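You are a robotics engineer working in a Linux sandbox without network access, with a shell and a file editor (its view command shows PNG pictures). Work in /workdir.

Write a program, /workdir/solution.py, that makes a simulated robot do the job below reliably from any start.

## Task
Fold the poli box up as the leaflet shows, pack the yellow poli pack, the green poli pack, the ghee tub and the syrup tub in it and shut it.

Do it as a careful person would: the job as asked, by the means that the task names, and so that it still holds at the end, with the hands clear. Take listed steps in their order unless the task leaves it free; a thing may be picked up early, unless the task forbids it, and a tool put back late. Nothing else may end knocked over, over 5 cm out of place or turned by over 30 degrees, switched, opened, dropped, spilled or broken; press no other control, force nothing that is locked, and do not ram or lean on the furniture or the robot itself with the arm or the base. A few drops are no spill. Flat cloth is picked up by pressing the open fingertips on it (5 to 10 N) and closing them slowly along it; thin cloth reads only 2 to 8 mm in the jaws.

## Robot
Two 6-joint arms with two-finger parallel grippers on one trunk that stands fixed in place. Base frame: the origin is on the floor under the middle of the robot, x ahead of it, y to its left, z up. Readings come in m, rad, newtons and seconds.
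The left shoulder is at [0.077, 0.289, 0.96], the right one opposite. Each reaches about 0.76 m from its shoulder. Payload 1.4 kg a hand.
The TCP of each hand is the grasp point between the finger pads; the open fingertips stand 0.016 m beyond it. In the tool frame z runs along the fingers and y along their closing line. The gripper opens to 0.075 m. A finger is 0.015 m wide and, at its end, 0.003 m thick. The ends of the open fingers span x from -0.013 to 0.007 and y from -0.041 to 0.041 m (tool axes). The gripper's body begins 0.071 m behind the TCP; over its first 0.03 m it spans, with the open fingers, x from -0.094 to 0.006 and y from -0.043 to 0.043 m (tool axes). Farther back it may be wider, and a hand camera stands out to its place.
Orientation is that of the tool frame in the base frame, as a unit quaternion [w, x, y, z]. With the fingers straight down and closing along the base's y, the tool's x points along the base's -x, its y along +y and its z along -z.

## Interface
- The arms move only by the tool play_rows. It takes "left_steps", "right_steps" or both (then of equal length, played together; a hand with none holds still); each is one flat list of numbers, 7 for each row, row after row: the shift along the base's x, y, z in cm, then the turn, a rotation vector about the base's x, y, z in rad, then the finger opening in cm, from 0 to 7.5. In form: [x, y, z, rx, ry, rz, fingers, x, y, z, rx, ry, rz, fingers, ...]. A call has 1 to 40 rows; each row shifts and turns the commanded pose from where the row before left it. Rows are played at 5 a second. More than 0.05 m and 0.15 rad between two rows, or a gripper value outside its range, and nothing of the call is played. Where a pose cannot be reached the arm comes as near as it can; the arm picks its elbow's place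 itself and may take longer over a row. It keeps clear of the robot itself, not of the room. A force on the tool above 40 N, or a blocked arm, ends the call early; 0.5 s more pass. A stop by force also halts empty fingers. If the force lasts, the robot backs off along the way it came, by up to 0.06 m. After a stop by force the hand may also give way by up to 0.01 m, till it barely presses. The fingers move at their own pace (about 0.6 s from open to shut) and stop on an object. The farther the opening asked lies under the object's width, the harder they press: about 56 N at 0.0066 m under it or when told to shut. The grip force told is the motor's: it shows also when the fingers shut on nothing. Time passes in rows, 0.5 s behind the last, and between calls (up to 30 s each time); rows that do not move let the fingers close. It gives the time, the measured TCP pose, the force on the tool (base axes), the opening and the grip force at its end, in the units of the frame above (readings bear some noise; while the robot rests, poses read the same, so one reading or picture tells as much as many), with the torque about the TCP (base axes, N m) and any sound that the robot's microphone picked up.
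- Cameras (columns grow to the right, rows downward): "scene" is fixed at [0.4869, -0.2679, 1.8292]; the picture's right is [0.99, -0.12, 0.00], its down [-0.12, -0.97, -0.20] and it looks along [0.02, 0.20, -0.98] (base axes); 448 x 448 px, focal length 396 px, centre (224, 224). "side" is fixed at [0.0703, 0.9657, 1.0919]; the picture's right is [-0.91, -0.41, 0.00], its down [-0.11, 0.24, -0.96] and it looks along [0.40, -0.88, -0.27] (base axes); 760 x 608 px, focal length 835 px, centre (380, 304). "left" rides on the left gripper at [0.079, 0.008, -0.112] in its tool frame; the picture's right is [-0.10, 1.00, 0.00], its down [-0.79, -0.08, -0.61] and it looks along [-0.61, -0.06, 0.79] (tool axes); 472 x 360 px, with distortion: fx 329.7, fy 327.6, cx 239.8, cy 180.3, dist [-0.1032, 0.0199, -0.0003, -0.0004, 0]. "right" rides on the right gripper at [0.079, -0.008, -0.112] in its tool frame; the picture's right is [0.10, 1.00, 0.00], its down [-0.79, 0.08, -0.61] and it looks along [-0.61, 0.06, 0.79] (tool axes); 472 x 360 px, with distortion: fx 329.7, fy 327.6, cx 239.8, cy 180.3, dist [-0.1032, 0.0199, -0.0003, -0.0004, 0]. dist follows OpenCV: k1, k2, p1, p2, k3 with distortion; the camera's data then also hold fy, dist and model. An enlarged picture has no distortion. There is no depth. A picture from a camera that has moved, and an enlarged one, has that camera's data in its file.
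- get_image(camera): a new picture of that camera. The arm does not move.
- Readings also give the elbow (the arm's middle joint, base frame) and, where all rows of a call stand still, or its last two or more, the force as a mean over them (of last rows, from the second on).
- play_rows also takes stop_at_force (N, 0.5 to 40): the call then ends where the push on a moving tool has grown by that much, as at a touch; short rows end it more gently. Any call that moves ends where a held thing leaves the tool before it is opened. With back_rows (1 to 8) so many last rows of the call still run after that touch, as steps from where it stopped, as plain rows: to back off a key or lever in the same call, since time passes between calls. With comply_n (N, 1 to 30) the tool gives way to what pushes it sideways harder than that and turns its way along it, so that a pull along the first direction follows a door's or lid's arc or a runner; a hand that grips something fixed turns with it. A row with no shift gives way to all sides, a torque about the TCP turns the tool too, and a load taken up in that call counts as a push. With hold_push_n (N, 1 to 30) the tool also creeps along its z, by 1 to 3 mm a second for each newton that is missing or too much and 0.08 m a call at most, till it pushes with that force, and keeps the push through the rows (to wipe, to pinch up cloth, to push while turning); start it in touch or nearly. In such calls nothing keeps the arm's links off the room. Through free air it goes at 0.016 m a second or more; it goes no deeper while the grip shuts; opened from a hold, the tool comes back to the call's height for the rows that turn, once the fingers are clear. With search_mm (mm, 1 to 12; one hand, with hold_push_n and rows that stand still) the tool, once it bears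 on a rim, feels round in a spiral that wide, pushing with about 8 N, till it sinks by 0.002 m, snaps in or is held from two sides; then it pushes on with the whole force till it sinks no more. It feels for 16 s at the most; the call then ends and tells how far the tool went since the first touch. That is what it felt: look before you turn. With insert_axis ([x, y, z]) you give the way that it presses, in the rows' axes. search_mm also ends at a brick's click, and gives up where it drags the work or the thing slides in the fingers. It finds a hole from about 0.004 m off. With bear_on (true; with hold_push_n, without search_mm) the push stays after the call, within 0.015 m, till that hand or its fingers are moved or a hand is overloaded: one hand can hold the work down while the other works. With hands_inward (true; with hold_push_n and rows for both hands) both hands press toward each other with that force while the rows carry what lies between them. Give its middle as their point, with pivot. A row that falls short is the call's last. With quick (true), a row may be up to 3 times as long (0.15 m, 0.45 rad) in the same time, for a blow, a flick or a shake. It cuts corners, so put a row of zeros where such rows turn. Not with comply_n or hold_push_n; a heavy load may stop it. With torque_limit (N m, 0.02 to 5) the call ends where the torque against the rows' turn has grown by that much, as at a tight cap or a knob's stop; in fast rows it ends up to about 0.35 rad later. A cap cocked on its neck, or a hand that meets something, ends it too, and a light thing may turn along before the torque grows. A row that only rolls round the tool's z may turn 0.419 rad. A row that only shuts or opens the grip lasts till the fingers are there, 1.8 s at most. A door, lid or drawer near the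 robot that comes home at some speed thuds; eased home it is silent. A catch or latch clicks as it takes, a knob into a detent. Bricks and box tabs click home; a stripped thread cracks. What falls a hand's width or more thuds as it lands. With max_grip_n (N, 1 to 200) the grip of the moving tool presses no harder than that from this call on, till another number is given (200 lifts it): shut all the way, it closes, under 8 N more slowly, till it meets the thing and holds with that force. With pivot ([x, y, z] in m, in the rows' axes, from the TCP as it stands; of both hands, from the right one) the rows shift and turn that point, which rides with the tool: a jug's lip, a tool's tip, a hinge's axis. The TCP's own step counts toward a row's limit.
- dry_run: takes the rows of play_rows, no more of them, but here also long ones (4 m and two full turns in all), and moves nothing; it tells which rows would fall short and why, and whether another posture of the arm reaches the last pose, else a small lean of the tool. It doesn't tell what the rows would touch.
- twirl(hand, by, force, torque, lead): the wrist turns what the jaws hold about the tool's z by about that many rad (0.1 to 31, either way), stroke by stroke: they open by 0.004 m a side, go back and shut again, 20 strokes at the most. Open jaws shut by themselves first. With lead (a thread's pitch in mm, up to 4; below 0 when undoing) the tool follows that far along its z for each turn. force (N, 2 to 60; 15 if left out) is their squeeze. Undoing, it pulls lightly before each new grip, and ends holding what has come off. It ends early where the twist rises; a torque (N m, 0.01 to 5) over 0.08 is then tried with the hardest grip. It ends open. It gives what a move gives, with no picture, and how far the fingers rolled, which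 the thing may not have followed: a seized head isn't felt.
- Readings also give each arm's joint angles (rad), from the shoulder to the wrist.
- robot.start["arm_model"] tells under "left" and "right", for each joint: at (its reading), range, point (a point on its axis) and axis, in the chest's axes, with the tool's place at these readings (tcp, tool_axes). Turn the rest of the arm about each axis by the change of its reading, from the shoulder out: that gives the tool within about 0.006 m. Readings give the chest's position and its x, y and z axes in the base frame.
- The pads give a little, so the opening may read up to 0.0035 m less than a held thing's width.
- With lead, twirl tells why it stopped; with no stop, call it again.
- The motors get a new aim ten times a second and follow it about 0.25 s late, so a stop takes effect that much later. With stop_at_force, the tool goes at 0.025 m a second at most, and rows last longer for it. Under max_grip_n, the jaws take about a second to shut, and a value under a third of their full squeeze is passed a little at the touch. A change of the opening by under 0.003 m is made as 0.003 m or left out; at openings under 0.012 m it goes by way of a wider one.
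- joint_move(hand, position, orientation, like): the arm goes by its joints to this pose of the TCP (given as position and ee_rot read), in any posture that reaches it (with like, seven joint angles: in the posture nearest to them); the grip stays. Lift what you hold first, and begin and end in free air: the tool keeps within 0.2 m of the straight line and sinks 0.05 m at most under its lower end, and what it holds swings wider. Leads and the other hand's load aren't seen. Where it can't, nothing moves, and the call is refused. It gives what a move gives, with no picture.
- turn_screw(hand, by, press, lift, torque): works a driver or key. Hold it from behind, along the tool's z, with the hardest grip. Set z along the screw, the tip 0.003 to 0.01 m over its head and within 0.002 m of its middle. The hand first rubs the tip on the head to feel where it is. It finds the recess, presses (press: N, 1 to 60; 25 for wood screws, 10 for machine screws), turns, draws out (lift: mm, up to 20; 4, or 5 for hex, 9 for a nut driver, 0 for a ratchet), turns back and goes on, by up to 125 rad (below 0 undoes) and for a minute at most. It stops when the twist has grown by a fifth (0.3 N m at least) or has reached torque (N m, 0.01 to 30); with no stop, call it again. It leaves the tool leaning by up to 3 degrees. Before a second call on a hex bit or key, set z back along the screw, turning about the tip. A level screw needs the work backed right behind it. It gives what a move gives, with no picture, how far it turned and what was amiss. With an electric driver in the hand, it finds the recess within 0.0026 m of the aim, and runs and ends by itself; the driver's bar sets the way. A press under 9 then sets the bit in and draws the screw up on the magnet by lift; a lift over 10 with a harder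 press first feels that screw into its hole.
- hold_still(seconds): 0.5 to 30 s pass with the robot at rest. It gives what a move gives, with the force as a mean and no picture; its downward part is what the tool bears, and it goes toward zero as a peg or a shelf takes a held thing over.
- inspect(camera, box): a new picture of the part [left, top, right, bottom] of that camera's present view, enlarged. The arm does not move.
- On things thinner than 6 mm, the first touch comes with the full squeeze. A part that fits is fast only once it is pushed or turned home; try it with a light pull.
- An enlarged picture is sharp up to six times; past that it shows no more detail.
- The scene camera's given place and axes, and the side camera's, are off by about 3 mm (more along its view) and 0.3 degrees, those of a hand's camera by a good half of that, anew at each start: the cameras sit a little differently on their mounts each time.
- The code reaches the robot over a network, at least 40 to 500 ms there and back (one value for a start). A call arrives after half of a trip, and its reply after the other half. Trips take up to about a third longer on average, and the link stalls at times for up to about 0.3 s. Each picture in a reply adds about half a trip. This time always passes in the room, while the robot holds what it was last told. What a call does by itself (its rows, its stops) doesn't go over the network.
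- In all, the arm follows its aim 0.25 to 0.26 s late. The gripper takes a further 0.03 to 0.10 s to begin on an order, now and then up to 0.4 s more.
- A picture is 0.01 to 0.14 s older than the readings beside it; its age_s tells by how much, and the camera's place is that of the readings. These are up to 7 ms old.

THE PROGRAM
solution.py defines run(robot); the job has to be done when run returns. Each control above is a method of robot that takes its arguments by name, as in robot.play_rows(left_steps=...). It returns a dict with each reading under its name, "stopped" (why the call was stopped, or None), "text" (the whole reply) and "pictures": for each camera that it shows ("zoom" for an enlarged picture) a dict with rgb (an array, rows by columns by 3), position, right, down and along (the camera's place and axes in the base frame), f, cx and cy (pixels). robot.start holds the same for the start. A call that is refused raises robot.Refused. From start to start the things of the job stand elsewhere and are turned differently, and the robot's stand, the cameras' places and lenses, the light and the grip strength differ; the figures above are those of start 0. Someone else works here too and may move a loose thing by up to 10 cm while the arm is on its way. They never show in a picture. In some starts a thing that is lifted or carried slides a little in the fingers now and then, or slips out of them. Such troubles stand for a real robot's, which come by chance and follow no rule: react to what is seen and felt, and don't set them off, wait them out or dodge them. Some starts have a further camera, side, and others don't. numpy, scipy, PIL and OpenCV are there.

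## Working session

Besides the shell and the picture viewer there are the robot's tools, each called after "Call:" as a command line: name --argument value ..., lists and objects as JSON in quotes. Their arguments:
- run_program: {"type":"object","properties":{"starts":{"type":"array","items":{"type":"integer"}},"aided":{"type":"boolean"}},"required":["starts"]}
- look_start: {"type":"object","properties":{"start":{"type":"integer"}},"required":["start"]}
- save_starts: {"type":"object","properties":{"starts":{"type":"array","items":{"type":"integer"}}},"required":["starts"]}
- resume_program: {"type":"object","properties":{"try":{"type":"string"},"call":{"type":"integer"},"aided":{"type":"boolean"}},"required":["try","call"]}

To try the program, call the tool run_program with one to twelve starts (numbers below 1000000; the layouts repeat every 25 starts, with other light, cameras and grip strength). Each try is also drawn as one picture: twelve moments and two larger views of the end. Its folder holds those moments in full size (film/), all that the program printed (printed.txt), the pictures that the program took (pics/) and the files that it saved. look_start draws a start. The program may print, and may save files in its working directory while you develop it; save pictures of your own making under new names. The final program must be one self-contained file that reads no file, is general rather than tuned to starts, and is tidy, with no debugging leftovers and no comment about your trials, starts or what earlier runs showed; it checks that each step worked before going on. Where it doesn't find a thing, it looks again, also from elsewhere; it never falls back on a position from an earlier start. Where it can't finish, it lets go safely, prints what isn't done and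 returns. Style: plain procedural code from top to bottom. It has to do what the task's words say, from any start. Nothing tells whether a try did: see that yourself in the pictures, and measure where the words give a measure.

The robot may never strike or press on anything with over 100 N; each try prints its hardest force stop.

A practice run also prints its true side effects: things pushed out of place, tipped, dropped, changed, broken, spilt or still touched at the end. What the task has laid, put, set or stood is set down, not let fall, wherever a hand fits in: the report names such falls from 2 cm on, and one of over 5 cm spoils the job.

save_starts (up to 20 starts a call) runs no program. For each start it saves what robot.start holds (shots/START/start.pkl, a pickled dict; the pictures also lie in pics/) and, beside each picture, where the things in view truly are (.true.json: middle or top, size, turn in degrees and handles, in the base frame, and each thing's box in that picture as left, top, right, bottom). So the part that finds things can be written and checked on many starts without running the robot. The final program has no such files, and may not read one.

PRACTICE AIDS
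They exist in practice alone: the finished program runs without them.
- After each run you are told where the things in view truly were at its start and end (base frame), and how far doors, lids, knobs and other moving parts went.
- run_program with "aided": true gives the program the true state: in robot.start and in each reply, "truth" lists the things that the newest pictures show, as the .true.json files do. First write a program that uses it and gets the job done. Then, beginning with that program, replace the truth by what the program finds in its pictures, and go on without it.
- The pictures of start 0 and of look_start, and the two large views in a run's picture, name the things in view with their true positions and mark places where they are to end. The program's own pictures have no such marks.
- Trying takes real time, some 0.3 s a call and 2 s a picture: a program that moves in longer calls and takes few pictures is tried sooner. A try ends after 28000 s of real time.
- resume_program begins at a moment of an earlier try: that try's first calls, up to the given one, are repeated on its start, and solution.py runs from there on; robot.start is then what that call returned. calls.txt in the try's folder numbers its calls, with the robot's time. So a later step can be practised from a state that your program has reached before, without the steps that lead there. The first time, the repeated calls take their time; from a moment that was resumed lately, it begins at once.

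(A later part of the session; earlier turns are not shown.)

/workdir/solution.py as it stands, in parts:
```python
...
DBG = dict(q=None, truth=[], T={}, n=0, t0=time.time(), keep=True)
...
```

```bash
cd /workdir; grep -v "drag\|pinch gap" runs/138_start1078/log.txt | cut -c1-130 | head -40; cat dev/[1-8]?_*.py > solution.py; python3 -m py_compile solution.py && echo ok; awk 'length>140' solution.py | wc -l; grep -c "DBG\|truth\|open(\|pickle" solution.py; diff tmp/clean136.py solution.py; cp solution.py tmp/clean139.py; cp -r dev tmp/dev139
```

```text
roll_wall FW=90 WT=90 IW=90
  slide box [477, 97, 35] -> [417, 97, 25]
    see box #313 q0.97  d[7, 2, 0] 
  ready [425, 99, 25] merit 62 r c4 [-14, -162, 61] t17 r2 l c3 [0, 35, 6] t21 r40 cpu 4
      work lag [-7  2 -2] +1d F [  4  -1 -10]
    see box #326 q0.96  d[-11, 5, -1] RS=89 LBE=81 FW=90 WT=90 IW=90
@326 done t=1072 real=576
press_down FW=90 WT=90 IW=90
  ready [413, 104, 24] merit 59 l c0 [0, -92, 52] t0 r-27 None cpu 0
   >> 330 _/g/move/_ ['heard: click, click']
    see box #332 q0.96  d[0, 0, 0] FW=90 WT=90 IW=90
@332 done t=1097 real=591
pinch_and_turn BW=22
  ready [413, 104, 24] merit 67 l c3 [91, 45, 23] t12 r-42 None cpu 1
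    see box #343 q0.96  d[6, 6, 0] BW=7 L=-3
@343 done t=1128 real=613
    see box #344 q0.99  d[0, 0, 0] LBE=55 RBE=89
roll_ear LBE=86
  slide box [420, 110, 24] -> [500, -10, 44]
    see box #354 q0.99  d[2, 2, 0] 
  ready [501, -8, 44] merit 68 r c0 [-66, 112, 32] t1 r-31 l c2 [60, 260, 5] t0 r39 cpu 3
    see box #369 q1.00  d[-1, 1, 0] LBE=91
@369 done t=1212 real=667
pinch_and_turn BW=22
  ready [500, -7, 44] merit 68 r c1 [-92, 25, 23] t24 r-105 None cpu 1
    see box #380 q0.99  d[0, -1, 0] BW=21 L=6
@380 done t=1246 real=692
END LS=90 RS=90 LFE=90 RFE=90 LBE=90 RBE=89 FW=90 WT=90 IW=90 BW=21 L=6
ok
0
0
2024c2024
<     return places + [(1, x, y) for x in (-60, 0, 60) for y in (-180, -125, 125, 190, 260)]
---
>     return places + [(1, x, y) for x in (-60, 0, 60) for y in (-180, -125, 125, 190, 260) if y > 0 or S["angles"]["front wall"] < 12]
2035c2035
<                     works += [(abs(lean) / 3 + (end < 150) * 12, hand, keys, strokes) for hand in HANDS]
---
>                     works += [(abs(lean) / 3 + (end < 150) * 12, hand, keys, (name, end, strokes)) for hand in HANDS]
2039a2040,2046
> def roll_ear(hand, choice, hold):
>     """An ear springs back at least so far; seen edge on, it could be taken for folded farther."""
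>     name, end, strokes = choice
>     S["utmost"][name] = springs_back_to(end) + 12
>     roll_and_hold(hand, strokes, hold)
> 
> 
2042c2049
<         attempt(lambda: ear_job(name), roll_and_hold, {name: 86.0})
---
>         attempt(lambda: ear_job(name), roll_ear, {name: 86.0})
2076a2084,2091
> def tip_box(wall, end, expected):
>     """Let the table fold a wall. If it stays flat, an ear that sticks out over it may be in the way."""
>     attempt(lambda: tilt_job(wall, end), pinch_and_turn, expected)
>     if S["angles"][wall] < 8:
>         look_at("box", dict.fromkeys(EARS[:2] if end < 0 else EARS[2:], 75.0))
>         fold_ears()
> 
> 
2124c2139,2140
<                 works += [(abs(lean) / 3 + abs(x) / 20, hand, [*poses[:7:3], *poses[7::3]], poses) for hand in HANDS]
---
>                 cost = abs(lean) / 3 + (abs(lean) > 30) * 9 + abs(x) / 20
>                 works += [(cost, hand, [*poses[:7:3], *poses[7::3]], poses) for hand in HANDS]
2186c2202
<             attempt(lambda: tilt_job("front wall", -55), pinch_and_turn, {"front wall": 20.0})
---
>             tip_box("front wall", -55, {"front wall": 20.0})
2283c2299
<         attempt(lambda: tilt_job(name, 70), pinch_and_turn, {name: 22.0, "lid": 0.0})
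---
>         tip_box(name, 70, {name: 22.0, "lid": 0.0})
```

Call:
run_program --starts '[1089,1090,1091,1092,1093,1094,1095,1096,1097,1098,1099,1103]'

```text
start 1089: the program ran to its end; ended at 1998 s after 557 calls; force stops 0; side effects: none; picture: runs/139_start1089/film.png
truly, at the start (base frame, m): poli box middle [0.289, 0.214, 0.741], turned 35.0 degrees; poli pack middle [0.549, 0.02, 0.757], turned -47.0 degrees; poli box inside top [0.288, 0.215, 0.743], turned 35.0 degrees; poli pack middle [0.491, -0.035, 0.757], turned -47.0 degrees; ghee tub middle [0.399, -0.061, 0.759], turned -47.0 degrees; syrup tub middle [0.461, -0.126, 0.759], turned -47.0 degrees; poli box front wall middle [0.359, 0.115, 0.741], turned to -0.0 degrees (shut 90.0, open 0.0); poli box wall top middle [0.374, 0.092, 0.741], turned to -0.0 degrees (shut 90.0, open 0.0); poli box right front ear middle [0.454, 0.18, 0.741], turned to -0.0 degrees (shut 90.0, open 0.0); poli box right side middle [0.384, 0.28, 0.741], turned to 0.0 degrees (shut 90.0, open 0.0); poli box inner wall middle [0.39, 0.07, 0.741], turned to 0.0 degrees (shut 90.0, open 0.0); poli box left front ear middle [0.265, 0.047, 0.741], turned to -0.0 degrees (shut 90.0, open 0.0); poli box left side middle [0.194, 0.147, 0.741], turned to 0.0 degrees (shut 90.0, open 0.0); poli box back wall middle [0.22, 0.312, 0.741], turned to -0.0 degrees (shut 90.0, open 0.0); order tray middle [0.488, -0.039, 0.746], turned -47.0 degrees; poli box right back ear middle [0.314, 0.378, 0.741], turned to 0.0 degrees (shut 90.0, open 0.0)
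truly, at the end (base frame, m): poli box middle [0.335, 0.164, 0.741], turned 174.0 degrees; poli pack middle [0.34, 0.206, 0.756], turned 174.0 degrees; poli box inside top [0.335, 0.163, 0.743], turned 174.0 degrees; poli pack middle [0.333, 0.149, 0.756], turned 174.0 degrees; ghee tub middle [0.364, 0.099, 0.758], turned -35.0 degrees; syrup tub middle [0.297, 0.1, 0.758], turned -5.0 degrees
truly, parts that move: poli box front wall turns from 90 (shut) to 0 (open) degrees: -0 at the start, -1.1 to 90.5 on the way, 89.4 at the end; poli box wall top turns from 90 (shut) to 0 (open) degrees: -0 at the start, -0.2 to 92.4 on the way, 89.3 at the end; poli box right front ear turns from 90 (shut) to 0 (open) degrees: -0 at the start, -73.4 to 152.3 on the way, 89.6 at the end; poli box right side turns from 90 (shut) to 0 (open) degrees: 0 at the start, 0 to 159.2 on the way, 90 at the end; poli box inner wall turns from 90 (shut) to 0 (open) degrees: 0 at the start, 0 to 108.4 on the way, 89.9 at the end; poli box left front ear turns from 90 (shut) to 0 (open) degrees: -0 at the start, -76.6 to 157.9 on the way, 89.6 at the end; poli box left side turns from 90 (shut) to 0 (open) degrees: 0 at the start, 0 to 160.2 on the way, 89.8 at the end; poli box back wall turns from 90 (shut) to 0 (open) degrees: -0 at the start, -4.4 to 90.5 on the way, 87.5 at the end

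start 1090: the program ran to its end; ended at 1845 s after 565 calls; force stops 0; side effects: none; picture: runs/139_start1090/film.png
truly, at the start (base frame, m): poli box middle [0.413, 0.199, 0.741], turned 22.0 degrees; poli pack middle [0.716, 0.003, 0.757], turned -45.0 degrees; poli box inside top [0.413, 0.2, 0.743], turned 22.0 degrees; poli pack middle [0.66, -0.054, 0.757], turned -45.0 degrees; ghee tub middle [0.568, -0.083, 0.759], turned -45.0 degrees; syrup tub middle [0.632, -0.146, 0.759], turned -45.0 degrees; poli box left side middle [0.306, 0.156, 0.741], turned to 0.0 degrees (shut 90.0, open 0.0); poli box back wall middle [0.369, 0.311, 0.741], turned to -0.0 degrees (shut 90.0, open 0.0); poli box left back ear middle [0.262, 0.268, 0.741], turned to 0.0 degrees (shut 90.0, open 0.0); poli box right side middle [0.521, 0.241, 0.741], turned to 0.0 degrees (shut 90.0, open 0.0); poli box front wall middle [0.458, 0.086, 0.741], turned to -0.0 degrees (shut 90.0, open 0.0); poli box right back ear middle [0.477, 0.353, 0.741], turned to 0.0 degrees (shut 90.0, open 0.0); poli box left front ear middle [0.351, 0.042, 0.741], turned to -0.0 degrees (shut 90.0, open 0.0); poli box wall top middle [0.468, 0.061, 0.741], turned to -0.0 degrees (shut 90.0, open 0.0); poli box lid middle [0.327, 0.418, 0.741], turned to 0.0 degrees (shut 90.0, open 0.0); poli box inner wall middle [0.478, 0.036, 0.741], turned to 0.0 degrees (shut 90.0, open 0.0)
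truly, at the end (base frame, m): poli box middle [0.403, 0.139, 0.741], turned 151.0 degrees; poli pack middle [0.422, 0.178, 0.756], turned 150.0 degrees; poli box inside top [0.402, 0.137, 0.743], turned 151.0 degrees; poli pack middle [0.399, 0.126, 0.756], turned 150.0 degrees; ghee tub middle [0.403, 0.058, 0.758], turned -120.0 degrees; syrup tub middle [0.343, 0.095, 0.758], turned -120.0 degrees
truly, parts that move: poli box left side turns from 90 (shut) to 0 (open) degrees: 0 at the start, 0 to 159.9 on the way, 89.6 at the end; poli box back wall turns from 90 (shut) to 0 (open) degrees: -0 at the start, -2.5 to 90.5 on the way, 87.5 at the end; poli box left back ear turns from 90 (shut) to 0 (open) degrees: 0 at the start, -75.7 to 156.9 on the way, 89.4 at the end; poli box right side turns from 90 (shut) to 0 (open) degrees: 0 at the start, 0 to 159.4 on the way, 90.5 at the end; poli box front wall turns from 90 (shut) to 0 (open) degrees: -0 at the start, -0.7 to 90.5 on the way, 89.4 at the end; poli box right back ear turns from 90 (shut) to 0 (open) degrees: 0 at the start, -74.2 to 157.3 on the way, 89.4 at the end; poli box left front ear turns from 90 (shut) to 0 (open) degrees: -0 at the start, -75.7 to 136 on the way, 89.6 at the end; poli box wall top turns from 90 (shut) to 0 (open) degrees: -0 at the start, -0.1 to 91.5 on the way, 90 at the end

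start 1091: the program ran to its end; ended at 2174 s after 667 calls; force stops 0; side effects: none; picture: runs/139_start1091/film.png
truly, at the start (base frame, m): poli box middle [0.393, 0.189, 0.741], turned 34.0 degrees; poli pack middle [0.668, -0.021, 0.757], turned -33.0 degrees; poli box inside top [0.392, 0.191, 0.743], turned 34.0 degrees; poli pack middle [0.624, -0.088, 0.757], turned -33.0 degrees; ghee tub middle [0.54, -0.135, 0.759], turned -33.0 degrees; syrup tub middle [0.615, -0.184, 0.759], turned -33.0 degrees; poli box left side middle [0.297, 0.125, 0.741], turned to 0.0 degrees (shut 90.0, open 0.0); poli box left front ear middle [0.365, 0.023, 0.741], turned to -0.0 degrees (shut 90.0, open 0.0); poli box left back ear middle [0.23, 0.225, 0.741], turned to 0.0 degrees (shut 90.0, open 0.0); poli box front wall middle [0.46, 0.089, 0.741], turned to -0.0 degrees (shut 90.0, open 0.0); poli box back wall middle [0.326, 0.29, 0.741], turned to -0.0 degrees (shut 90.0, open 0.0); poli box wall top middle [0.475, 0.066, 0.741], turned to -0.0 degrees (shut 90.0, open 0.0); poli box inner wall middle [0.49, 0.044, 0.741], turned to 0.0 degrees (shut 90.0, open 0.0); poli box right side middle [0.489, 0.254, 0.741], turned to 0.0 degrees (shut 90.0, open 0.0); poli box left lid wing middle [0.172, 0.33, 0.741], turned to 0.0 degrees (shut 90.0, open 0.0); poli box right front ear middle [0.557, 0.152, 0.741], turned to -0.0 degrees (shut 90.0, open 0.0)
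truly, at the end (base frame, m): poli box middle [0.43, 0.31, 0.741], turned 167.0 degrees; poli pack middle [0.443, 0.363, 0.756], turned 176.0 degrees; poli box inside top [0.429, 0.309, 0.743], turned 167.0 degrees; poli pack middle [0.436, 0.317, 0.756], turned 176.0 degrees; ghee tub middle [0.477, 0.27, 0.758], turned 9.0 degrees; syrup tub middle [0.39, 0.273, 0.758], turned -37.0 degrees; poli box lid flap middle [0.404, 0.199, 0.943], turned to 79.4 degrees (shut 90.0, open 0.0); poli box right lid wing middle [0.319, 0.215, 0.852], turned to 92.6 degrees (shut 90.0, open 0.0)
truly, parts that move: poli box left side turns from 90 (shut) to 0 (open) degrees: 0 at the start, 0 to 153.4 on the way, 90.7 at the end; poli box left front ear turns from 90 (shut) to 0 (open) degrees: -0 at the start, -48.5 to 157.5 on the way, 89.6 at the end; poli box left back ear turns from 90 (shut) to 0 (open) degrees: 0 at the start, -54.9 to 156.5 on the way, 91.9 at the end; poli box front wall turns from 90 (shut) to 0 (open) degrees: -0 at the start, -2.7 to 90.3 on the way, 89.4 at the end; poli box back wall turns from 90 (shut) to 0 (open) degrees: -0 at the start, -2.4 to 90.5 on the way, 19.6 at the end; poli box wall top turns from 90 (shut) to 0 (open) degrees: -0 at the start, -0.1 to 89.4 on the way, 88.7 at the end; poli box inner wall turns from 90 (shut) to 0 (open) degrees: 0 at the start, 0 to 110.4 on the way, 90.5 at the end; poli box right side turns from 90 (shut) to 0 (open) degrees: 0 at the start, 0 to 159.9 on the way, 89.1 at the end
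setback: stopped in row 3 (right hand): the arm was blocked (hand on something outside); the commanded pose is now the measured one
setback: the box has been moved
Stopped, as the lid does not stay shut - not done: shut the box

start 1092: the program ran to its end; ended at 641 s after 166 calls; force stops 0; side effects: none; picture: runs/139_start1092/film.png
truly, at the start (base frame, m): poli box middle [0.457, 0.105, 0.741], turned 74.0 degrees; poli pack middle [0.738, -0.088, 0.757], turned -34.0 degrees; poli box inside top [0.455, 0.105, 0.743], turned 74.0 degrees; poli pack middle [0.693, -0.154, 0.757], turned -34.0 degrees; ghee tub middle [0.608, -0.199, 0.759], turned -34.0 degrees; syrup tub middle [0.683, -0.25, 0.759], turned -34.0 degrees; poli box left back ear middle [0.31, 0.026, 0.741], turned to 0.0 degrees (shut 90.0, open 0.0); poli box back wall middle [0.341, 0.138, 0.741], turned to -0.0 degrees (shut 90.0, open 0.0); poli box left lid wing middle [0.198, 0.068, 0.741], turned to 0.0 degrees (shut 90.0, open 0.0); poli box lid middle [0.229, 0.169, 0.741], turned to -0.0 degrees (shut 90.0, open 0.0); poli box left side middle [0.425, -0.007, 0.741], turned to 0.0 degrees (shut 90.0, open 0.0); poli box right back ear middle [0.373, 0.249, 0.741], turned to 0.0 degrees (shut 90.0, open 0.0); poli box right lid wing middle [0.255, 0.272, 0.741], turned to 0.0 degrees (shut 90.0, open 0.0); poli box right side middle [0.488, 0.216, 0.741], turned to 0.0 degrees (shut 90.0, open 0.0); poli box lid flap middle [0.123, 0.199, 0.741], turned to 0.0 degrees (shut 90.0, open 0.0); poli box left front ear middle [0.543, -0.04, 0.741], turned to -0.0 degrees (shut 90.0, open 0.0)
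truly, at the end (base frame, m): poli box middle [0.434, 0.007, 0.742], turned -8.0 degrees; poli pack middle [0.738, -0.088, 0.757], turned -34.0 degrees; poli box inside top [0.435, 0.008, 0.743], turned -8.0 degrees; poli pack middle [0.693, -0.154, 0.757], turned -34.0 degrees; ghee tub middle [0.608, -0.199, 0.759], turned -34.0 degrees; syrup tub middle [0.683, -0.25, 0.759], turned -34.0 degrees
truly, parts that move: poli box left back ear turns from 90 (shut) to 0 (open) degrees: 0 at the start, -77.4 to 0.1 on the way, -44.1 at the end; poli box back wall turns from 90 (shut) to 0 (open) degrees: -0 at the start, -0.6 to 0.7 on the way, -0 at the end; poli box left lid wing turns from 90 (shut) to 0 (open) degrees: 0 at the start, 0 to 0.2 on the way, 0.2 at the end; poli box lid turns from 90 (shut) to 0 (open) degrees: -0 at the start, -0.1 to 0.4 on the way, 0 at the end; poli box left side turns from 90 (shut) to 0 (open) degrees: 0 at the start, 0 to 160.4 on the way, 95.8 at the end; poli box right back ear turns from 90 (shut) to 0 (open) degrees: 0 at the start, -77.8 to 0.1 on the way, -44.3 at the end; poli box right lid wing turns from 90 (shut) to 0 (open) degrees: 0 at the start, 0 to 0.1 on the way, 0.1 at the end; poli box right side turns from 90 (shut) to 0 (open) degrees: 0 at the start, 0 to 160.6 on the way, 84.7 at the end
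setback: a pose was out of reach
while drawing back: a pose was out of reach
while drawing back: a pose was out of reach
while drawing back: a pose was out of reach
while drawing back: a pose was out of reach
Stopped, as the hands cannot get clear - not done: fold in the ears, lock the front wall, fold the lid, pack the goods, shut the box

start 1093: the program ran to its end; ended at 2014 s after 594 calls; force stops 0; side effects: none; picture: runs/139_start1093/film.png
truly, at the start (base frame, m): poli box middle [0.469, 0.196, 0.741], turned 4.0 degrees; poli pack middle [0.553, -0.135, 0.757], turned -92.0 degrees; poli box inside top [0.469, 0.198, 0.743], turned 4.0 degrees; poli pack middle [0.474, -0.132, 0.757], turned -92.0 degrees; ghee tub middle [0.39, -0.083, 0.759], turned -92.0 degrees; syrup tub middle [0.387, -0.173, 0.759], turned -92.0 degrees; poli box left front ear middle [0.361, 0.067, 0.741], turned to -0.0 degrees (shut 90.0, open 0.0); poli box left side middle [0.353, 0.189, 0.741], turned to 0.0 degrees (shut 90.0, open 0.0); poli box front wall middle [0.476, 0.076, 0.741], turned to -0.0 degrees (shut 90.0, open 0.0); poli box wall top middle [0.478, 0.049, 0.741], turned to -0.0 degrees (shut 90.0, open 0.0); poli box inner wall middle [0.48, 0.022, 0.741], turned to 0.0 degrees (shut 90.0, open 0.0); order tray middle [0.469, -0.131, 0.746], turned -92.0 degrees; poli box left back ear middle [0.346, 0.309, 0.741], turned to 0.0 degrees (shut 90.0, open 0.0); poli box back wall middle [0.461, 0.317, 0.741], turned to -0.0 degrees (shut 90.0, open 0.0); poli box right front ear middle [0.592, 0.081, 0.741], turned to -0.0 degrees (shut 90.0, open 0.0); poli box right side middle [0.584, 0.204, 0.741], turned to 0.0 degrees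 (shut 90.0, open 0.0)
truly, at the end (base frame, m): poli box middle [0.395, 0.209, 0.741], turned -177.0 degrees; poli pack middle [0.448, 0.203, 0.756], turned -87.0 degrees; poli box inside top [0.395, 0.207, 0.743], turned -177.0 degrees; poli pack middle [0.393, 0.205, 0.756], turned 92.0 degrees; ghee tub middle [0.35, 0.165, 0.758], turned -115.0 degrees; syrup tub middle [0.347, 0.237, 0.758], turned -87.0 degrees
truly, parts that move: poli box left front ear turns from 90 (shut) to 0 (open) degrees: -0 at the start, -30.2 to 157.9 on the way, 89.6 at the end; poli box left side turns from 90 (shut) to 0 (open) degrees: 0 at the start, 0 to 147.2 on the way, 89.6 at the end; poli box front wall turns from 90 (shut) to 0 (open) degrees: -0 at the start, -2.4 to 90.1 on the way, 89.4 at the end; poli box wall top turns from 90 (shut) to 0 (open) degrees: -0 at the start, -0.1 to 90.8 on the way, 90.4 at the end; poli box inner wall turns from 90 (shut) to 0 (open) degrees: 0 at the start, 0 to 109.4 on the way, 88.7 at the end; poli box left back ear turns from 90 (shut) to 0 (open) degrees: 0 at the start, -30.1 to 157.4 on the way, 89.5 at the end; poli box back wall turns from 90 (shut) to 0 (open) degrees: -0 at the start, -2.4 to 90.5 on the way, 87.5 at the end; poli box right front ear turns from 90 (shut) to 0 (open) degrees: -0 at the start, -41.8 to 153.6 on the way, 89.6 at the end
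setback: there is no room for it
setback: there is no room for it

start 1094: the program ran to its end; ended at 1964 s after 587 calls; force stops 0; side effects: none; picture: runs/139_start1094/film.png
truly, at the start (base frame, m): poli box middle [0.383, 0.111, 0.741], turned 51.0 degrees; poli pack middle [0.694, -0.216, 0.757], turned -139.0 degrees; poli box inside top [0.381, 0.112, 0.743], turned 51.0 degrees; poli pack middle [0.642, -0.156, 0.757], turned -139.0 degrees; ghee tub middle [0.62, -0.062, 0.759], turned -139.0 degrees; syrup tub middle [0.552, -0.121, 0.759], turned -139.0 degrees; poli box back wall middle [0.289, 0.186, 0.741], turned to -0.0 degrees (shut 90.0, open 0.0); poli box left side middle [0.31, 0.021, 0.741], turned to 0.0 degrees (shut 90.0, open 0.0); poli box left back ear middle [0.217, 0.096, 0.741], turned to 0.0 degrees (shut 90.0, open 0.0); poli box left front ear middle [0.406, -0.056, 0.741], turned to -0.0 degrees (shut 90.0, open 0.0); poli box right side middle [0.455, 0.201, 0.741], turned to 0.0 degrees (shut 90.0, open 0.0); poli box right back ear middle [0.361, 0.276, 0.741], turned to 0.0 degrees (shut 90.0, open 0.0); poli box front wall middle [0.477, 0.035, 0.741], turned to -0.0 degrees (shut 90.0, open 0.0); poli box lid middle [0.199, 0.259, 0.741], turned to 0.0 degrees (shut 90.0, open 0.0); poli box left lid wing middle [0.13, 0.178, 0.741], turned to 0.0 degrees (shut 90.0, open 0.0); poli box wall top middle [0.498, 0.018, 0.741], turned to -0.0 degrees (shut 90.0, open 0.0)
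truly, at the end (base frame, m): poli box middle [0.335, 0.258, 0.741], turned -171.0 degrees; poli pack middle [0.328, 0.307, 0.756], turned 10.0 degrees; poli box inside top [0.336, 0.256, 0.743], turned -171.0 degrees; poli pack middle [0.337, 0.251, 0.756], turned -170.0 degrees; ghee tub middle [0.38, 0.204, 0.758], turned -81.0 degrees; syrup tub middle [0.309, 0.198, 0.758], turned -51.0 degrees
truly, parts that move: poli box back wall turns from 90 (shut) to 0 (open) degrees: -0 at the start, -2.4 to 90.5 on the way, 88.6 at the end; poli box left side turns from 90 (shut) to 0 (open) degrees: 0 at the start, 0 to 160.1 on the way, 89.5 at the end; poli box left back ear turns from 90 (shut) to 0 (open) degrees: 0 at the start, -76.3 to 156.4 on the way, 89.5 at the end; poli box left front ear turns from 90 (shut) to 0 (open) degrees: -0 at the start, -76.4 to 158.4 on the way, 89.6 at the end; poli box right side turns from 90 (shut) to 0 (open) degrees: 0 at the start, 0 to 159.7 on the way, 90.3 at the end; poli box right back ear turns from 90 (shut) to 0 (open) degrees: 0 at the start, -75 to 158 on the way, 90.1 at the end; poli box front wall turns from 90 (shut) to 0 (open) degrees: -0 at the start, -5.8 to 90.6 on the way, 89.4 at the end; poli box lid turns from 90 (shut) to 0 (open) degrees: 0 at the start, -1.2 to 93.5 on the way, 93.5 at the end

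start 1095: the program ran to its end; ended at 1732 s after 513 calls; force stops 0; side effects: none; picture: runs/139_start1095/film.png
truly, at the start (base frame, m): poli box middle [0.44, 0.202, 0.741], turned 14.0 degrees; poli pack middle [0.469, -0.125, 0.757], turned -91.0 degrees; poli box inside top [0.439, 0.203, 0.743], turned 14.0 degrees; poli pack middle [0.389, -0.123, 0.757], turned -91.0 degrees; ghee tub middle [0.305, -0.077, 0.759], turned -91.0 degrees; syrup tub middle [0.304, -0.167, 0.759], turned -91.0 degrees; poli box left side middle [0.327, 0.173, 0.741], turned to 0.0 degrees (shut 90.0, open 0.0); poli box left front ear middle [0.358, 0.055, 0.741], turned to -0.0 degrees (shut 90.0, open 0.0); order tray middle [0.384, -0.123, 0.746], turned -91.0 degrees; poli box left back ear middle [0.298, 0.29, 0.741], turned to 0.0 degrees (shut 90.0, open 0.0); poli box front wall middle [0.469, 0.085, 0.741], turned to -0.0 degrees (shut 90.0, open 0.0); poli box wall top middle [0.476, 0.058, 0.741], turned to -0.0 degrees (shut 90.0, open 0.0); poli box inner wall middle [0.482, 0.032, 0.741], turned to 0.0 degrees (shut 90.0, open 0.0); poli box back wall middle [0.41, 0.319, 0.741], turned to -0.0 degrees (shut 90.0, open 0.0); poli box right side middle [0.552, 0.23, 0.741], turned to 0.0 degrees (shut 90.0, open 0.0); poli box left lid wing middle [0.278, 0.408, 0.741], turned to 0.0 degrees (shut 90.0, open 0.0)
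truly, at the end (base frame, m): poli box middle [0.359, 0.253, 0.741], turned -161.0 degrees; poli pack middle [0.341, 0.296, 0.756], turned 19.0 degrees; poli box inside top [0.359, 0.252, 0.743], turned -161.0 degrees; poli pack middle [0.364, 0.243, 0.756], turned 19.0 degrees; ghee tub middle [0.41, 0.208, 0.758], turned 49.0 degrees; syrup tub middle [0.344, 0.18, 0.758], turned 19.0 degrees
truly, parts that move: poli box left side turns from 90 (shut) to 0 (open) degrees: 0 at the start, 0 to 160.1 on the way, 89.6 at the end; poli box left front ear turns from 90 (shut) to 0 (open) degrees: -0 at the start, -76.3 to 157.4 on the way, 89.6 at the end; poli box left back ear turns from 90 (shut) to 0 (open) degrees: 0 at the start, -76.3 to 158.3 on the way, 89.4 at the end; poli box front wall turns from 90 (shut) to 0 (open) degrees: -0 at the start, -5.1 to 90.3 on the way, 89.4 at the end; poli box wall top turns from 90 (shut) to 0 (open) degrees: -0 at the start, -0.1 to 90.7 on the way, 90.2 at the end; poli box inner wall turns from 90 (shut) to 0 (open) degrees: 0 at the start, 0 to 109.9 on the way, 89 at the end; poli box back wall turns from 90 (shut) to 0 (open) degrees: -0 at the start, -2.4 to 90.5 on the way, 87.5 at the end; poli box right side turns from 90 (shut) to 0 (open) degrees: 0 at the start, 0 to 159.2 on the way, 90 at the end

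start 1096: the program ran to its end; ended at 1769 s after 556 calls; force stops 0; side effects: none; picture: runs/139_start1096/film.png
truly, at the start (base frame, m): poli box middle [0.387, 0.096, 0.741], turned 49.0 degrees; poli pack middle [0.577, -0.236, 0.757], turned 149.0 degrees; poli box inside top [0.386, 0.097, 0.743], turned 49.0 degrees; poli pack middle [0.619, -0.168, 0.757], turned 149.0 degrees; ghee tub middle [0.702, -0.118, 0.759], turned 149.0 degrees; syrup tub middle [0.625, -0.072, 0.759], turned 149.0 degrees; poli box back wall middle [0.296, 0.176, 0.741], turned to -0.0 degrees (shut 90.0, open 0.0); poli box left back ear middle [0.221, 0.089, 0.741], turned to 0.0 degrees (shut 90.0, open 0.0); poli box left side middle [0.311, 0.009, 0.741], turned to 0.0 degrees (shut 90.0, open 0.0); poli box right back ear middle [0.373, 0.262, 0.741], turned to 0.0 degrees (shut 90.0, open 0.0); poli box lid middle [0.21, 0.252, 0.741], turned to 0.0 degrees (shut 90.0, open 0.0); poli box right side middle [0.463, 0.183, 0.741], turned to 0.0 degrees (shut 90.0, open 0.0); poli box left lid wing middle [0.137, 0.174, 0.741], turned to 0.0 degrees (shut 90.0, open 0.0); poli box left front ear middle [0.403, -0.072, 0.741], turned to -0.0 degrees (shut 90.0, open 0.0); poli box front wall middle [0.478, 0.016, 0.741], turned to -0.0 degrees (shut 90.0, open 0.0); poli box right lid wing middle [0.277, 0.334, 0.741], turned to 0.0 degrees (shut 90.0, open 0.0)
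truly, at the end (base frame, m): poli box middle [0.443, 0.109, 0.741], turned 142.0 degrees; poli pack middle [0.469, 0.143, 0.756], turned -38.0 degrees; poli box inside top [0.442, 0.107, 0.743], turned 142.0 degrees; poli pack middle [0.435, 0.097, 0.756], turned 142.0 degrees; ghee tub middle [0.433, 0.035, 0.758], turned 29.0 degrees; syrup tub middle [0.375, 0.079, 0.758], turned 49.0 degrees
truly, parts that move: poli box back wall turns from 90 (shut) to 0 (open) degrees: -0 at the start, -3.7 to 90.5 on the way, 87.5 at the end; poli box left back ear turns from 90 (shut) to 0 (open) degrees: 0 at the start, -76.5 to 158.1 on the way, 89.5 at the end; poli box left side turns from 90 (shut) to 0 (open) degrees: 0 at the start, 0 to 160.2 on the way, 89.6 at the end; poli box right back ear turns from 90 (shut) to 0 (open) degrees: 0 at the start, -75.1 to 156.8 on the way, 89.5 at the end; poli box lid turns from 90 (shut) to 0 (open) degrees: 0 at the start, -0.4 to 94.5 on the way, 94.5 at the end; poli box right side turns from 90 (shut) to 0 (open) degrees: 0 at the start, 0 to 159.7 on the way, 91.2 at the end; poli box left lid wing turns from 90 (shut) to 0 (open) degrees: 0 at the start, 0 to 156.4 on the way, 91.5 at the end; poli box left front ear turns from 90 (shut) to 0 (open) degrees: -0 at the start, -76.6 to 157.7 on the way, 89.6 at the end

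start 1097: the program ran to its end; ended at 1736 s after 566 calls; force stops 0; side effects: none; picture: runs/139_start1097/film.png
truly, at the start (base frame, m): poli box middle [0.4, 0.181, 0.741], turned 36.0 degrees; poli pack middle [0.678, -0.024, 0.757], turned -51.0 degrees; poli box inside top [0.399, 0.182, 0.743], turned 36.0 degrees; poli pack middle [0.616, -0.075, 0.757], turned -51.0 degrees; ghee tub middle [0.522, -0.094, 0.759], turned -51.0 degrees; syrup tub middle [0.579, -0.163, 0.759], turned -51.0 degrees; poli box left side middle [0.306, 0.113, 0.741], turned to 0.0 degrees (shut 90.0, open 0.0); poli box back wall middle [0.329, 0.278, 0.741], turned to -0.0 degrees (shut 90.0, open 0.0); poli box left back ear middle [0.236, 0.21, 0.741], turned to 0.0 degrees (shut 90.0, open 0.0); poli box front wall middle [0.471, 0.083, 0.741], turned to -0.0 degrees (shut 90.0, open 0.0); poli box right side middle [0.494, 0.249, 0.741], turned to 0.0 degrees (shut 90.0, open 0.0); poli box left front ear middle [0.379, 0.014, 0.741], turned to -0.0 degrees (shut 90.0, open 0.0); poli box wall top middle [0.487, 0.061, 0.741], turned to -0.0 degrees (shut 90.0, open 0.0); poli box right back ear middle [0.423, 0.346, 0.741], turned to 0.0 degrees (shut 90.0, open 0.0); poli box inner wall middle [0.503, 0.039, 0.741], turned to 0.0 degrees (shut 90.0, open 0.0); poli box right front ear middle [0.565, 0.15, 0.741], turned to -0.0 degrees (shut 90.0, open 0.0)
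truly, at the end (base frame, m): poli box middle [0.344, 0.305, 0.741], turned -159.0 degrees; poli box inside top [0.344, 0.303, 0.743], turned -159.0 degrees; syrup tub middle [0.284, 0.318, 0.759], turned -69.0 degrees
truly, parts that move: poli box left side turns from 90 (shut) to 0 (open) degrees: 0 at the start, 0 to 153 on the way, 89.5 at the end; poli box back wall turns from 90 (shut) to 0 (open) degrees: -0 at the start, -2.5 to 90.5 on the way, 88.6 at the end; poli box left back ear turns from 90 (shut) to 0 (open) degrees: 0 at the start, -53.2 to 157.3 on the way, 89.5 at the end; poli box front wall turns from 90 (shut) to 0 (open) degrees: -0 at the start, -0.4 to 90.3 on the way, 89.4 at the end; poli box right side turns from 90 (shut) to 0 (open) degrees: 0 at the start, 0 to 160 on the way, 90 at the end; poli box left front ear turns from 90 (shut) to 0 (open) degrees: -0 at the start, -47.2 to 157.8 on the way, 89.6 at the end; poli box wall top turns from 90 (shut) to 0 (open) degrees: -0 at the start, -0.2 to 91.4 on the way, 89.7 at the end; poli box right back ear turns from 90 (shut) to 0 (open) degrees: 0 at the start, -75.8 to 153.4 on the way, 89.8 at the end

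start 1098: the program ran to its end; ended at 2072 s after 534 calls; force stops 0; side effects: none; picture: runs/139_start1098/film.png
truly, at the start (base frame, m): poli box middle [0.305, 0.173, 0.741], turned 67.0 degrees; poli pack middle [0.678, -0.068, 0.757], turned -133.0 degrees; poli box inside top [0.303, 0.174, 0.743], turned 67.0 degrees; poli pack middle [0.619, -0.013, 0.757], turned -133.0 degrees; ghee tub middle [0.587, 0.077, 0.759], turned -133.0 degrees; syrup tub middle [0.526, 0.011, 0.759], turned -133.0 degrees; poli box left side middle [0.259, 0.067, 0.741], turned to 0.0 degrees (shut 90.0, open 0.0); poli box back wall middle [0.194, 0.221, 0.741], turned to -0.0 degrees (shut 90.0, open 0.0); poli box front wall middle [0.416, 0.125, 0.741], turned to -0.0 degrees (shut 90.0, open 0.0); poli box right side middle [0.351, 0.279, 0.741], turned to 0.0 degrees (shut 90.0, open 0.0); poli box left back ear middle [0.149, 0.115, 0.741], turned to 0.0 degrees (shut 90.0, open 0.0); poli box wall top middle [0.441, 0.114, 0.741], turned to -0.0 degrees (shut 90.0, open 0.0); poli box left front ear middle [0.371, 0.018, 0.741], turned to -0.0 degrees (shut 90.0, open 0.0); poli box right back ear middle [0.24, 0.327, 0.741], turned to 0.0 degrees (shut 90.0, open 0.0); poli box inner wall middle [0.465, 0.104, 0.741], turned to 0.0 degrees (shut 90.0, open 0.0); poli box right front ear middle [0.463, 0.231, 0.741], turned to -0.0 degrees (shut 90.0, open 0.0)
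truly, at the end (base frame, m): poli box middle [0.331, 0.166, 0.741], turned 175.0 degrees; poli pack middle [0.34, 0.207, 0.756], turned 175.0 degrees; poli box inside top [0.331, 0.164, 0.743], turned 175.0 degrees; poli pack middle [0.327, 0.152, 0.756], turned -5.0 degrees; ghee tub middle [0.362, 0.094, 0.758], turned 114.0 degrees; syrup tub middle [0.288, 0.102, 0.758], turned 56.0 degrees
truly, parts that move: poli box left side turns from 90 (shut) to 0 (open) degrees: 0 at the start, 0 to 160 on the way, 91.6 at the end; poli box back wall turns from 90 (shut) to 0 (open) degrees: -0 at the start, -2.7 to 90.5 on the way, 87.5 at the end; poli box front wall turns from 90 (shut) to 0 (open) degrees: -0 at the start, -4.3 to 90.7 on the way, 89.4 at the end; poli box right side turns from 90 (shut) to 0 (open) degrees: 0 at the start, 0 to 160.3 on the way, 90.6 at the end; poli box left back ear turns from 90 (shut) to 0 (open) degrees: 0 at the start, -76 to 157.8 on the way, 89.8 at the end; poli box wall top turns from 90 (shut) to 0 (open) degrees: -0 at the start, -0.1 to 92.3 on the way, 91.7 at the end; poli box left front ear turns from 90 (shut) to 0 (open) degrees: -0 at the start, -76.1 to 158 on the way, 89.6 at the end; poli box right back ear turns from 90 (shut) to 0 (open) degrees: 0 at the start, -77 to 156.4 on the way, 89.7 at the end

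start 1099: the program ran to its end; ended at 1965 s after 553 calls; force stops 1, the hardest at 40 N; side effects: none; picture: runs/139_start1099/film.png
truly, at the start (base frame, m): poli box middle [0.255, 0.182, 0.741], turned 34.0 degrees; poli pack middle [0.585, 0.006, 0.757], turned -49.0 degrees; poli box inside top [0.254, 0.183, 0.743], turned 34.0 degrees; poli pack middle [0.524, -0.046, 0.757], turned -49.0 degrees; ghee tub middle [0.43, -0.068, 0.759], turned -49.0 degrees; syrup tub middle [0.489, -0.136, 0.759], turned -49.0 degrees; poli box front wall middle [0.324, 0.082, 0.741], turned to -0.0 degrees (shut 90.0, open 0.0); poli box wall top middle [0.339, 0.06, 0.741], turned to -0.0 degrees (shut 90.0, open 0.0); poli box inner wall middle [0.354, 0.037, 0.741], turned to 0.0 degrees (shut 90.0, open 0.0); poli box right front ear middle [0.42, 0.146, 0.741], turned to -0.0 degrees (shut 90.0, open 0.0); poli box right side middle [0.351, 0.247, 0.741], turned to 0.0 degrees (shut 90.0, open 0.0); poli box left front ear middle [0.229, 0.016, 0.741], turned to -0.0 degrees (shut 90.0, open 0.0); poli box left side middle [0.16, 0.117, 0.741], turned to 0.0 degrees (shut 90.0, open 0.0); poli box back wall middle [0.187, 0.282, 0.741], turned to -0.0 degrees (shut 90.0, open 0.0); order tray middle [0.52, -0.05, 0.746], turned -49.0 degrees; poli box right back ear middle [0.283, 0.346, 0.741], turned to 0.0 degrees (shut 90.0, open 0.0)
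truly, at the end (base frame, m): poli box middle [0.349, 0.139, 0.741], turned 11.0 degrees; poli pack middle [0.357, 0.096, 0.756], turned 12.0 degrees; poli box inside top [0.349, 0.14, 0.743], turned 11.0 degrees; poli pack middle [0.346, 0.15, 0.756], turned 11.0 degrees; ghee tub middle [0.299, 0.195, 0.758], turned -171.0 degrees; syrup tub middle [0.369, 0.208, 0.758], turned 130.0 degrees; poli box lid flap middle [0.296, 0.422, 0.885], turned to 63.3 degrees (shut 90.0, open 0.0); poli box left lid wing middle [0.226, 0.327, 0.831], turned to 93.9 degrees (shut 90.0, open 0.0); poli box lid middle [0.309, 0.351, 0.813], turned to 10.8 degrees (shut 90.0, open 0.0)
truly, parts that move: poli box front wall turns from 90 (shut) to 0 (open) degrees: -0 at the start, -0.7 to 90.6 on the way, 89.4 at the end; poli box wall top turns from 90 (shut) to 0 (open) degrees: -0 at the start, -0.2 to 96.3 on the way, 88.2 at the end; poli box inner wall turns from 90 (shut) to 0 (open) degrees: 0 at the start, 0 to 109.7 on the way, 91 at the end; poli box right front ear turns from 90 (shut) to 0 (open) degrees: -0 at the start, -76.2 to 158.1 on the way, 89.6 at the end; poli box right side turns from 90 (shut) to 0 (open) degrees: 0 at the start, 0 to 160.1 on the way, 89.1 at the end; poli box left front ear turns from 90 (shut) to 0 (open) degrees: -0 at the start, -76.8 to 157.9 on the way, 89.6 at the end; poli box left side turns from 90 (shut) to 0 (open) degrees: 0 at the start, 0 to 160.2 on the way, 89.4 at the end; poli box back wall turns from 90 (shut) to 0 (open) degrees: -0 at the start, -2.6 to 67.9 on the way, 24 at the end
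setback: stopped in row 11 (left hand): the force on the tool passed its limit at 40 N (the readings are from after the stop); the commanded pose is now the measured one
setback: there is no room for it
setback: there is no room for it
setback: there is no room for it
setback: there is no room for it
setback: there is no room for it
setback: there is no room for it
setback: there is no room for it
setback: there is no room for it
setback: there is no room for it
Stopped, as the lid does not stay shut - not done: shut the box

start 1103: the program ran to its end; ended at 1879 s after 594 calls; force stops 0; side effects: none; picture: runs/139_start1103/film.png
truly, at the start (base frame, m): poli box middle [0.401, 0.271, 0.741], turned 36.0 degrees; poli pack middle [0.54, -0.074, 0.757], turned 122.0 degrees; poli box inside top [0.4, 0.273, 0.743], turned 36.0 degrees; poli pack middle [0.607, -0.032, 0.757], turned 122.0 degrees; ghee tub middle [0.703, -0.024, 0.759], turned 122.0 degrees; syrup tub middle [0.655, 0.052, 0.759], turned 122.0 degrees; poli box left side middle [0.308, 0.203, 0.741], turned to 0.0 degrees (shut 90.0, open 0.0); poli box left back ear middle [0.237, 0.3, 0.741], turned to 0.0 degrees (shut 90.0, open 0.0); poli box back wall middle [0.329, 0.368, 0.741], turned to -0.0 degrees (shut 90.0, open 0.0); poli box left front ear middle [0.38, 0.104, 0.741], turned to -0.0 degrees (shut 90.0, open 0.0); poli box front wall middle [0.472, 0.174, 0.741], turned to -0.0 degrees (shut 90.0, open 0.0); poli box left lid wing middle [0.174, 0.401, 0.741], turned to 0.0 degrees (shut 90.0, open 0.0); poli box wall top middle [0.489, 0.152, 0.741], turned to -0.0 degrees (shut 90.0, open 0.0); poli box right side middle [0.494, 0.34, 0.741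], turned to 0.0 degrees (shut 90.0, open 0.0); poli box lid middle [0.261, 0.462, 0.741], turned to 0.0 degrees (shut 90.0, open 0.0); poli box right back ear middle [0.423, 0.436, 0.741], turned to 0.0 degrees (shut 90.0, open 0.0)
truly, at the end (base frame, m): poli box middle [0.399, 0.177, 0.741], turned 162.0 degrees; poli pack middle [0.411, 0.216, 0.756], turned -18.0 degrees; poli box inside top [0.398, 0.175, 0.743], turned 162.0 degrees; poli pack middle [0.392, 0.163, 0.756], turned -17.0 degrees; ghee tub middle [0.413, 0.104, 0.758], turned -48.0 degrees; syrup tub middle [0.343, 0.124, 0.758], turned 102.0 degrees
truly, parts that move: poli box left side turns from 90 (shut) to 0 (open) degrees: 0 at the start, 0 to 160.2 on the way, 90 at the end; poli box left back ear turns from 90 (shut) to 0 (open) degrees: 0 at the start, -76.8 to 156.8 on the way, 90 at the end; poli box back wall turns from 90 (shut) to 0 (open) degrees: -0 at the start, -2.7 to 90.5 on the way, 87.6 at the end; poli box left front ear turns from 90 (shut) to 0 (open) degrees: -0 at the start, -76.8 to 157.5 on the way, 89.6 at the end; poli box front wall turns from 90 (shut) to 0 (open) degrees: -0 at the start, -7.1 to 90.6 on the way, 89.4 at the end; poli box left lid wing turns from 90 (shut) to 0 (open) degrees: 0 at the start, -0.3 to 158.6 on the way, 92.7 at the end; poli box wall top turns from 90 (shut) to 0 (open) degrees: -0 at the start, -0.1 to 91.6 on the way, 91.2 at the end; poli box right side turns from 90 (shut) to 0 (open) degrees: 0 at the start, 0 to 160.2 on the way, 89.6 at the end
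setback: there is no way to slide the tray
```

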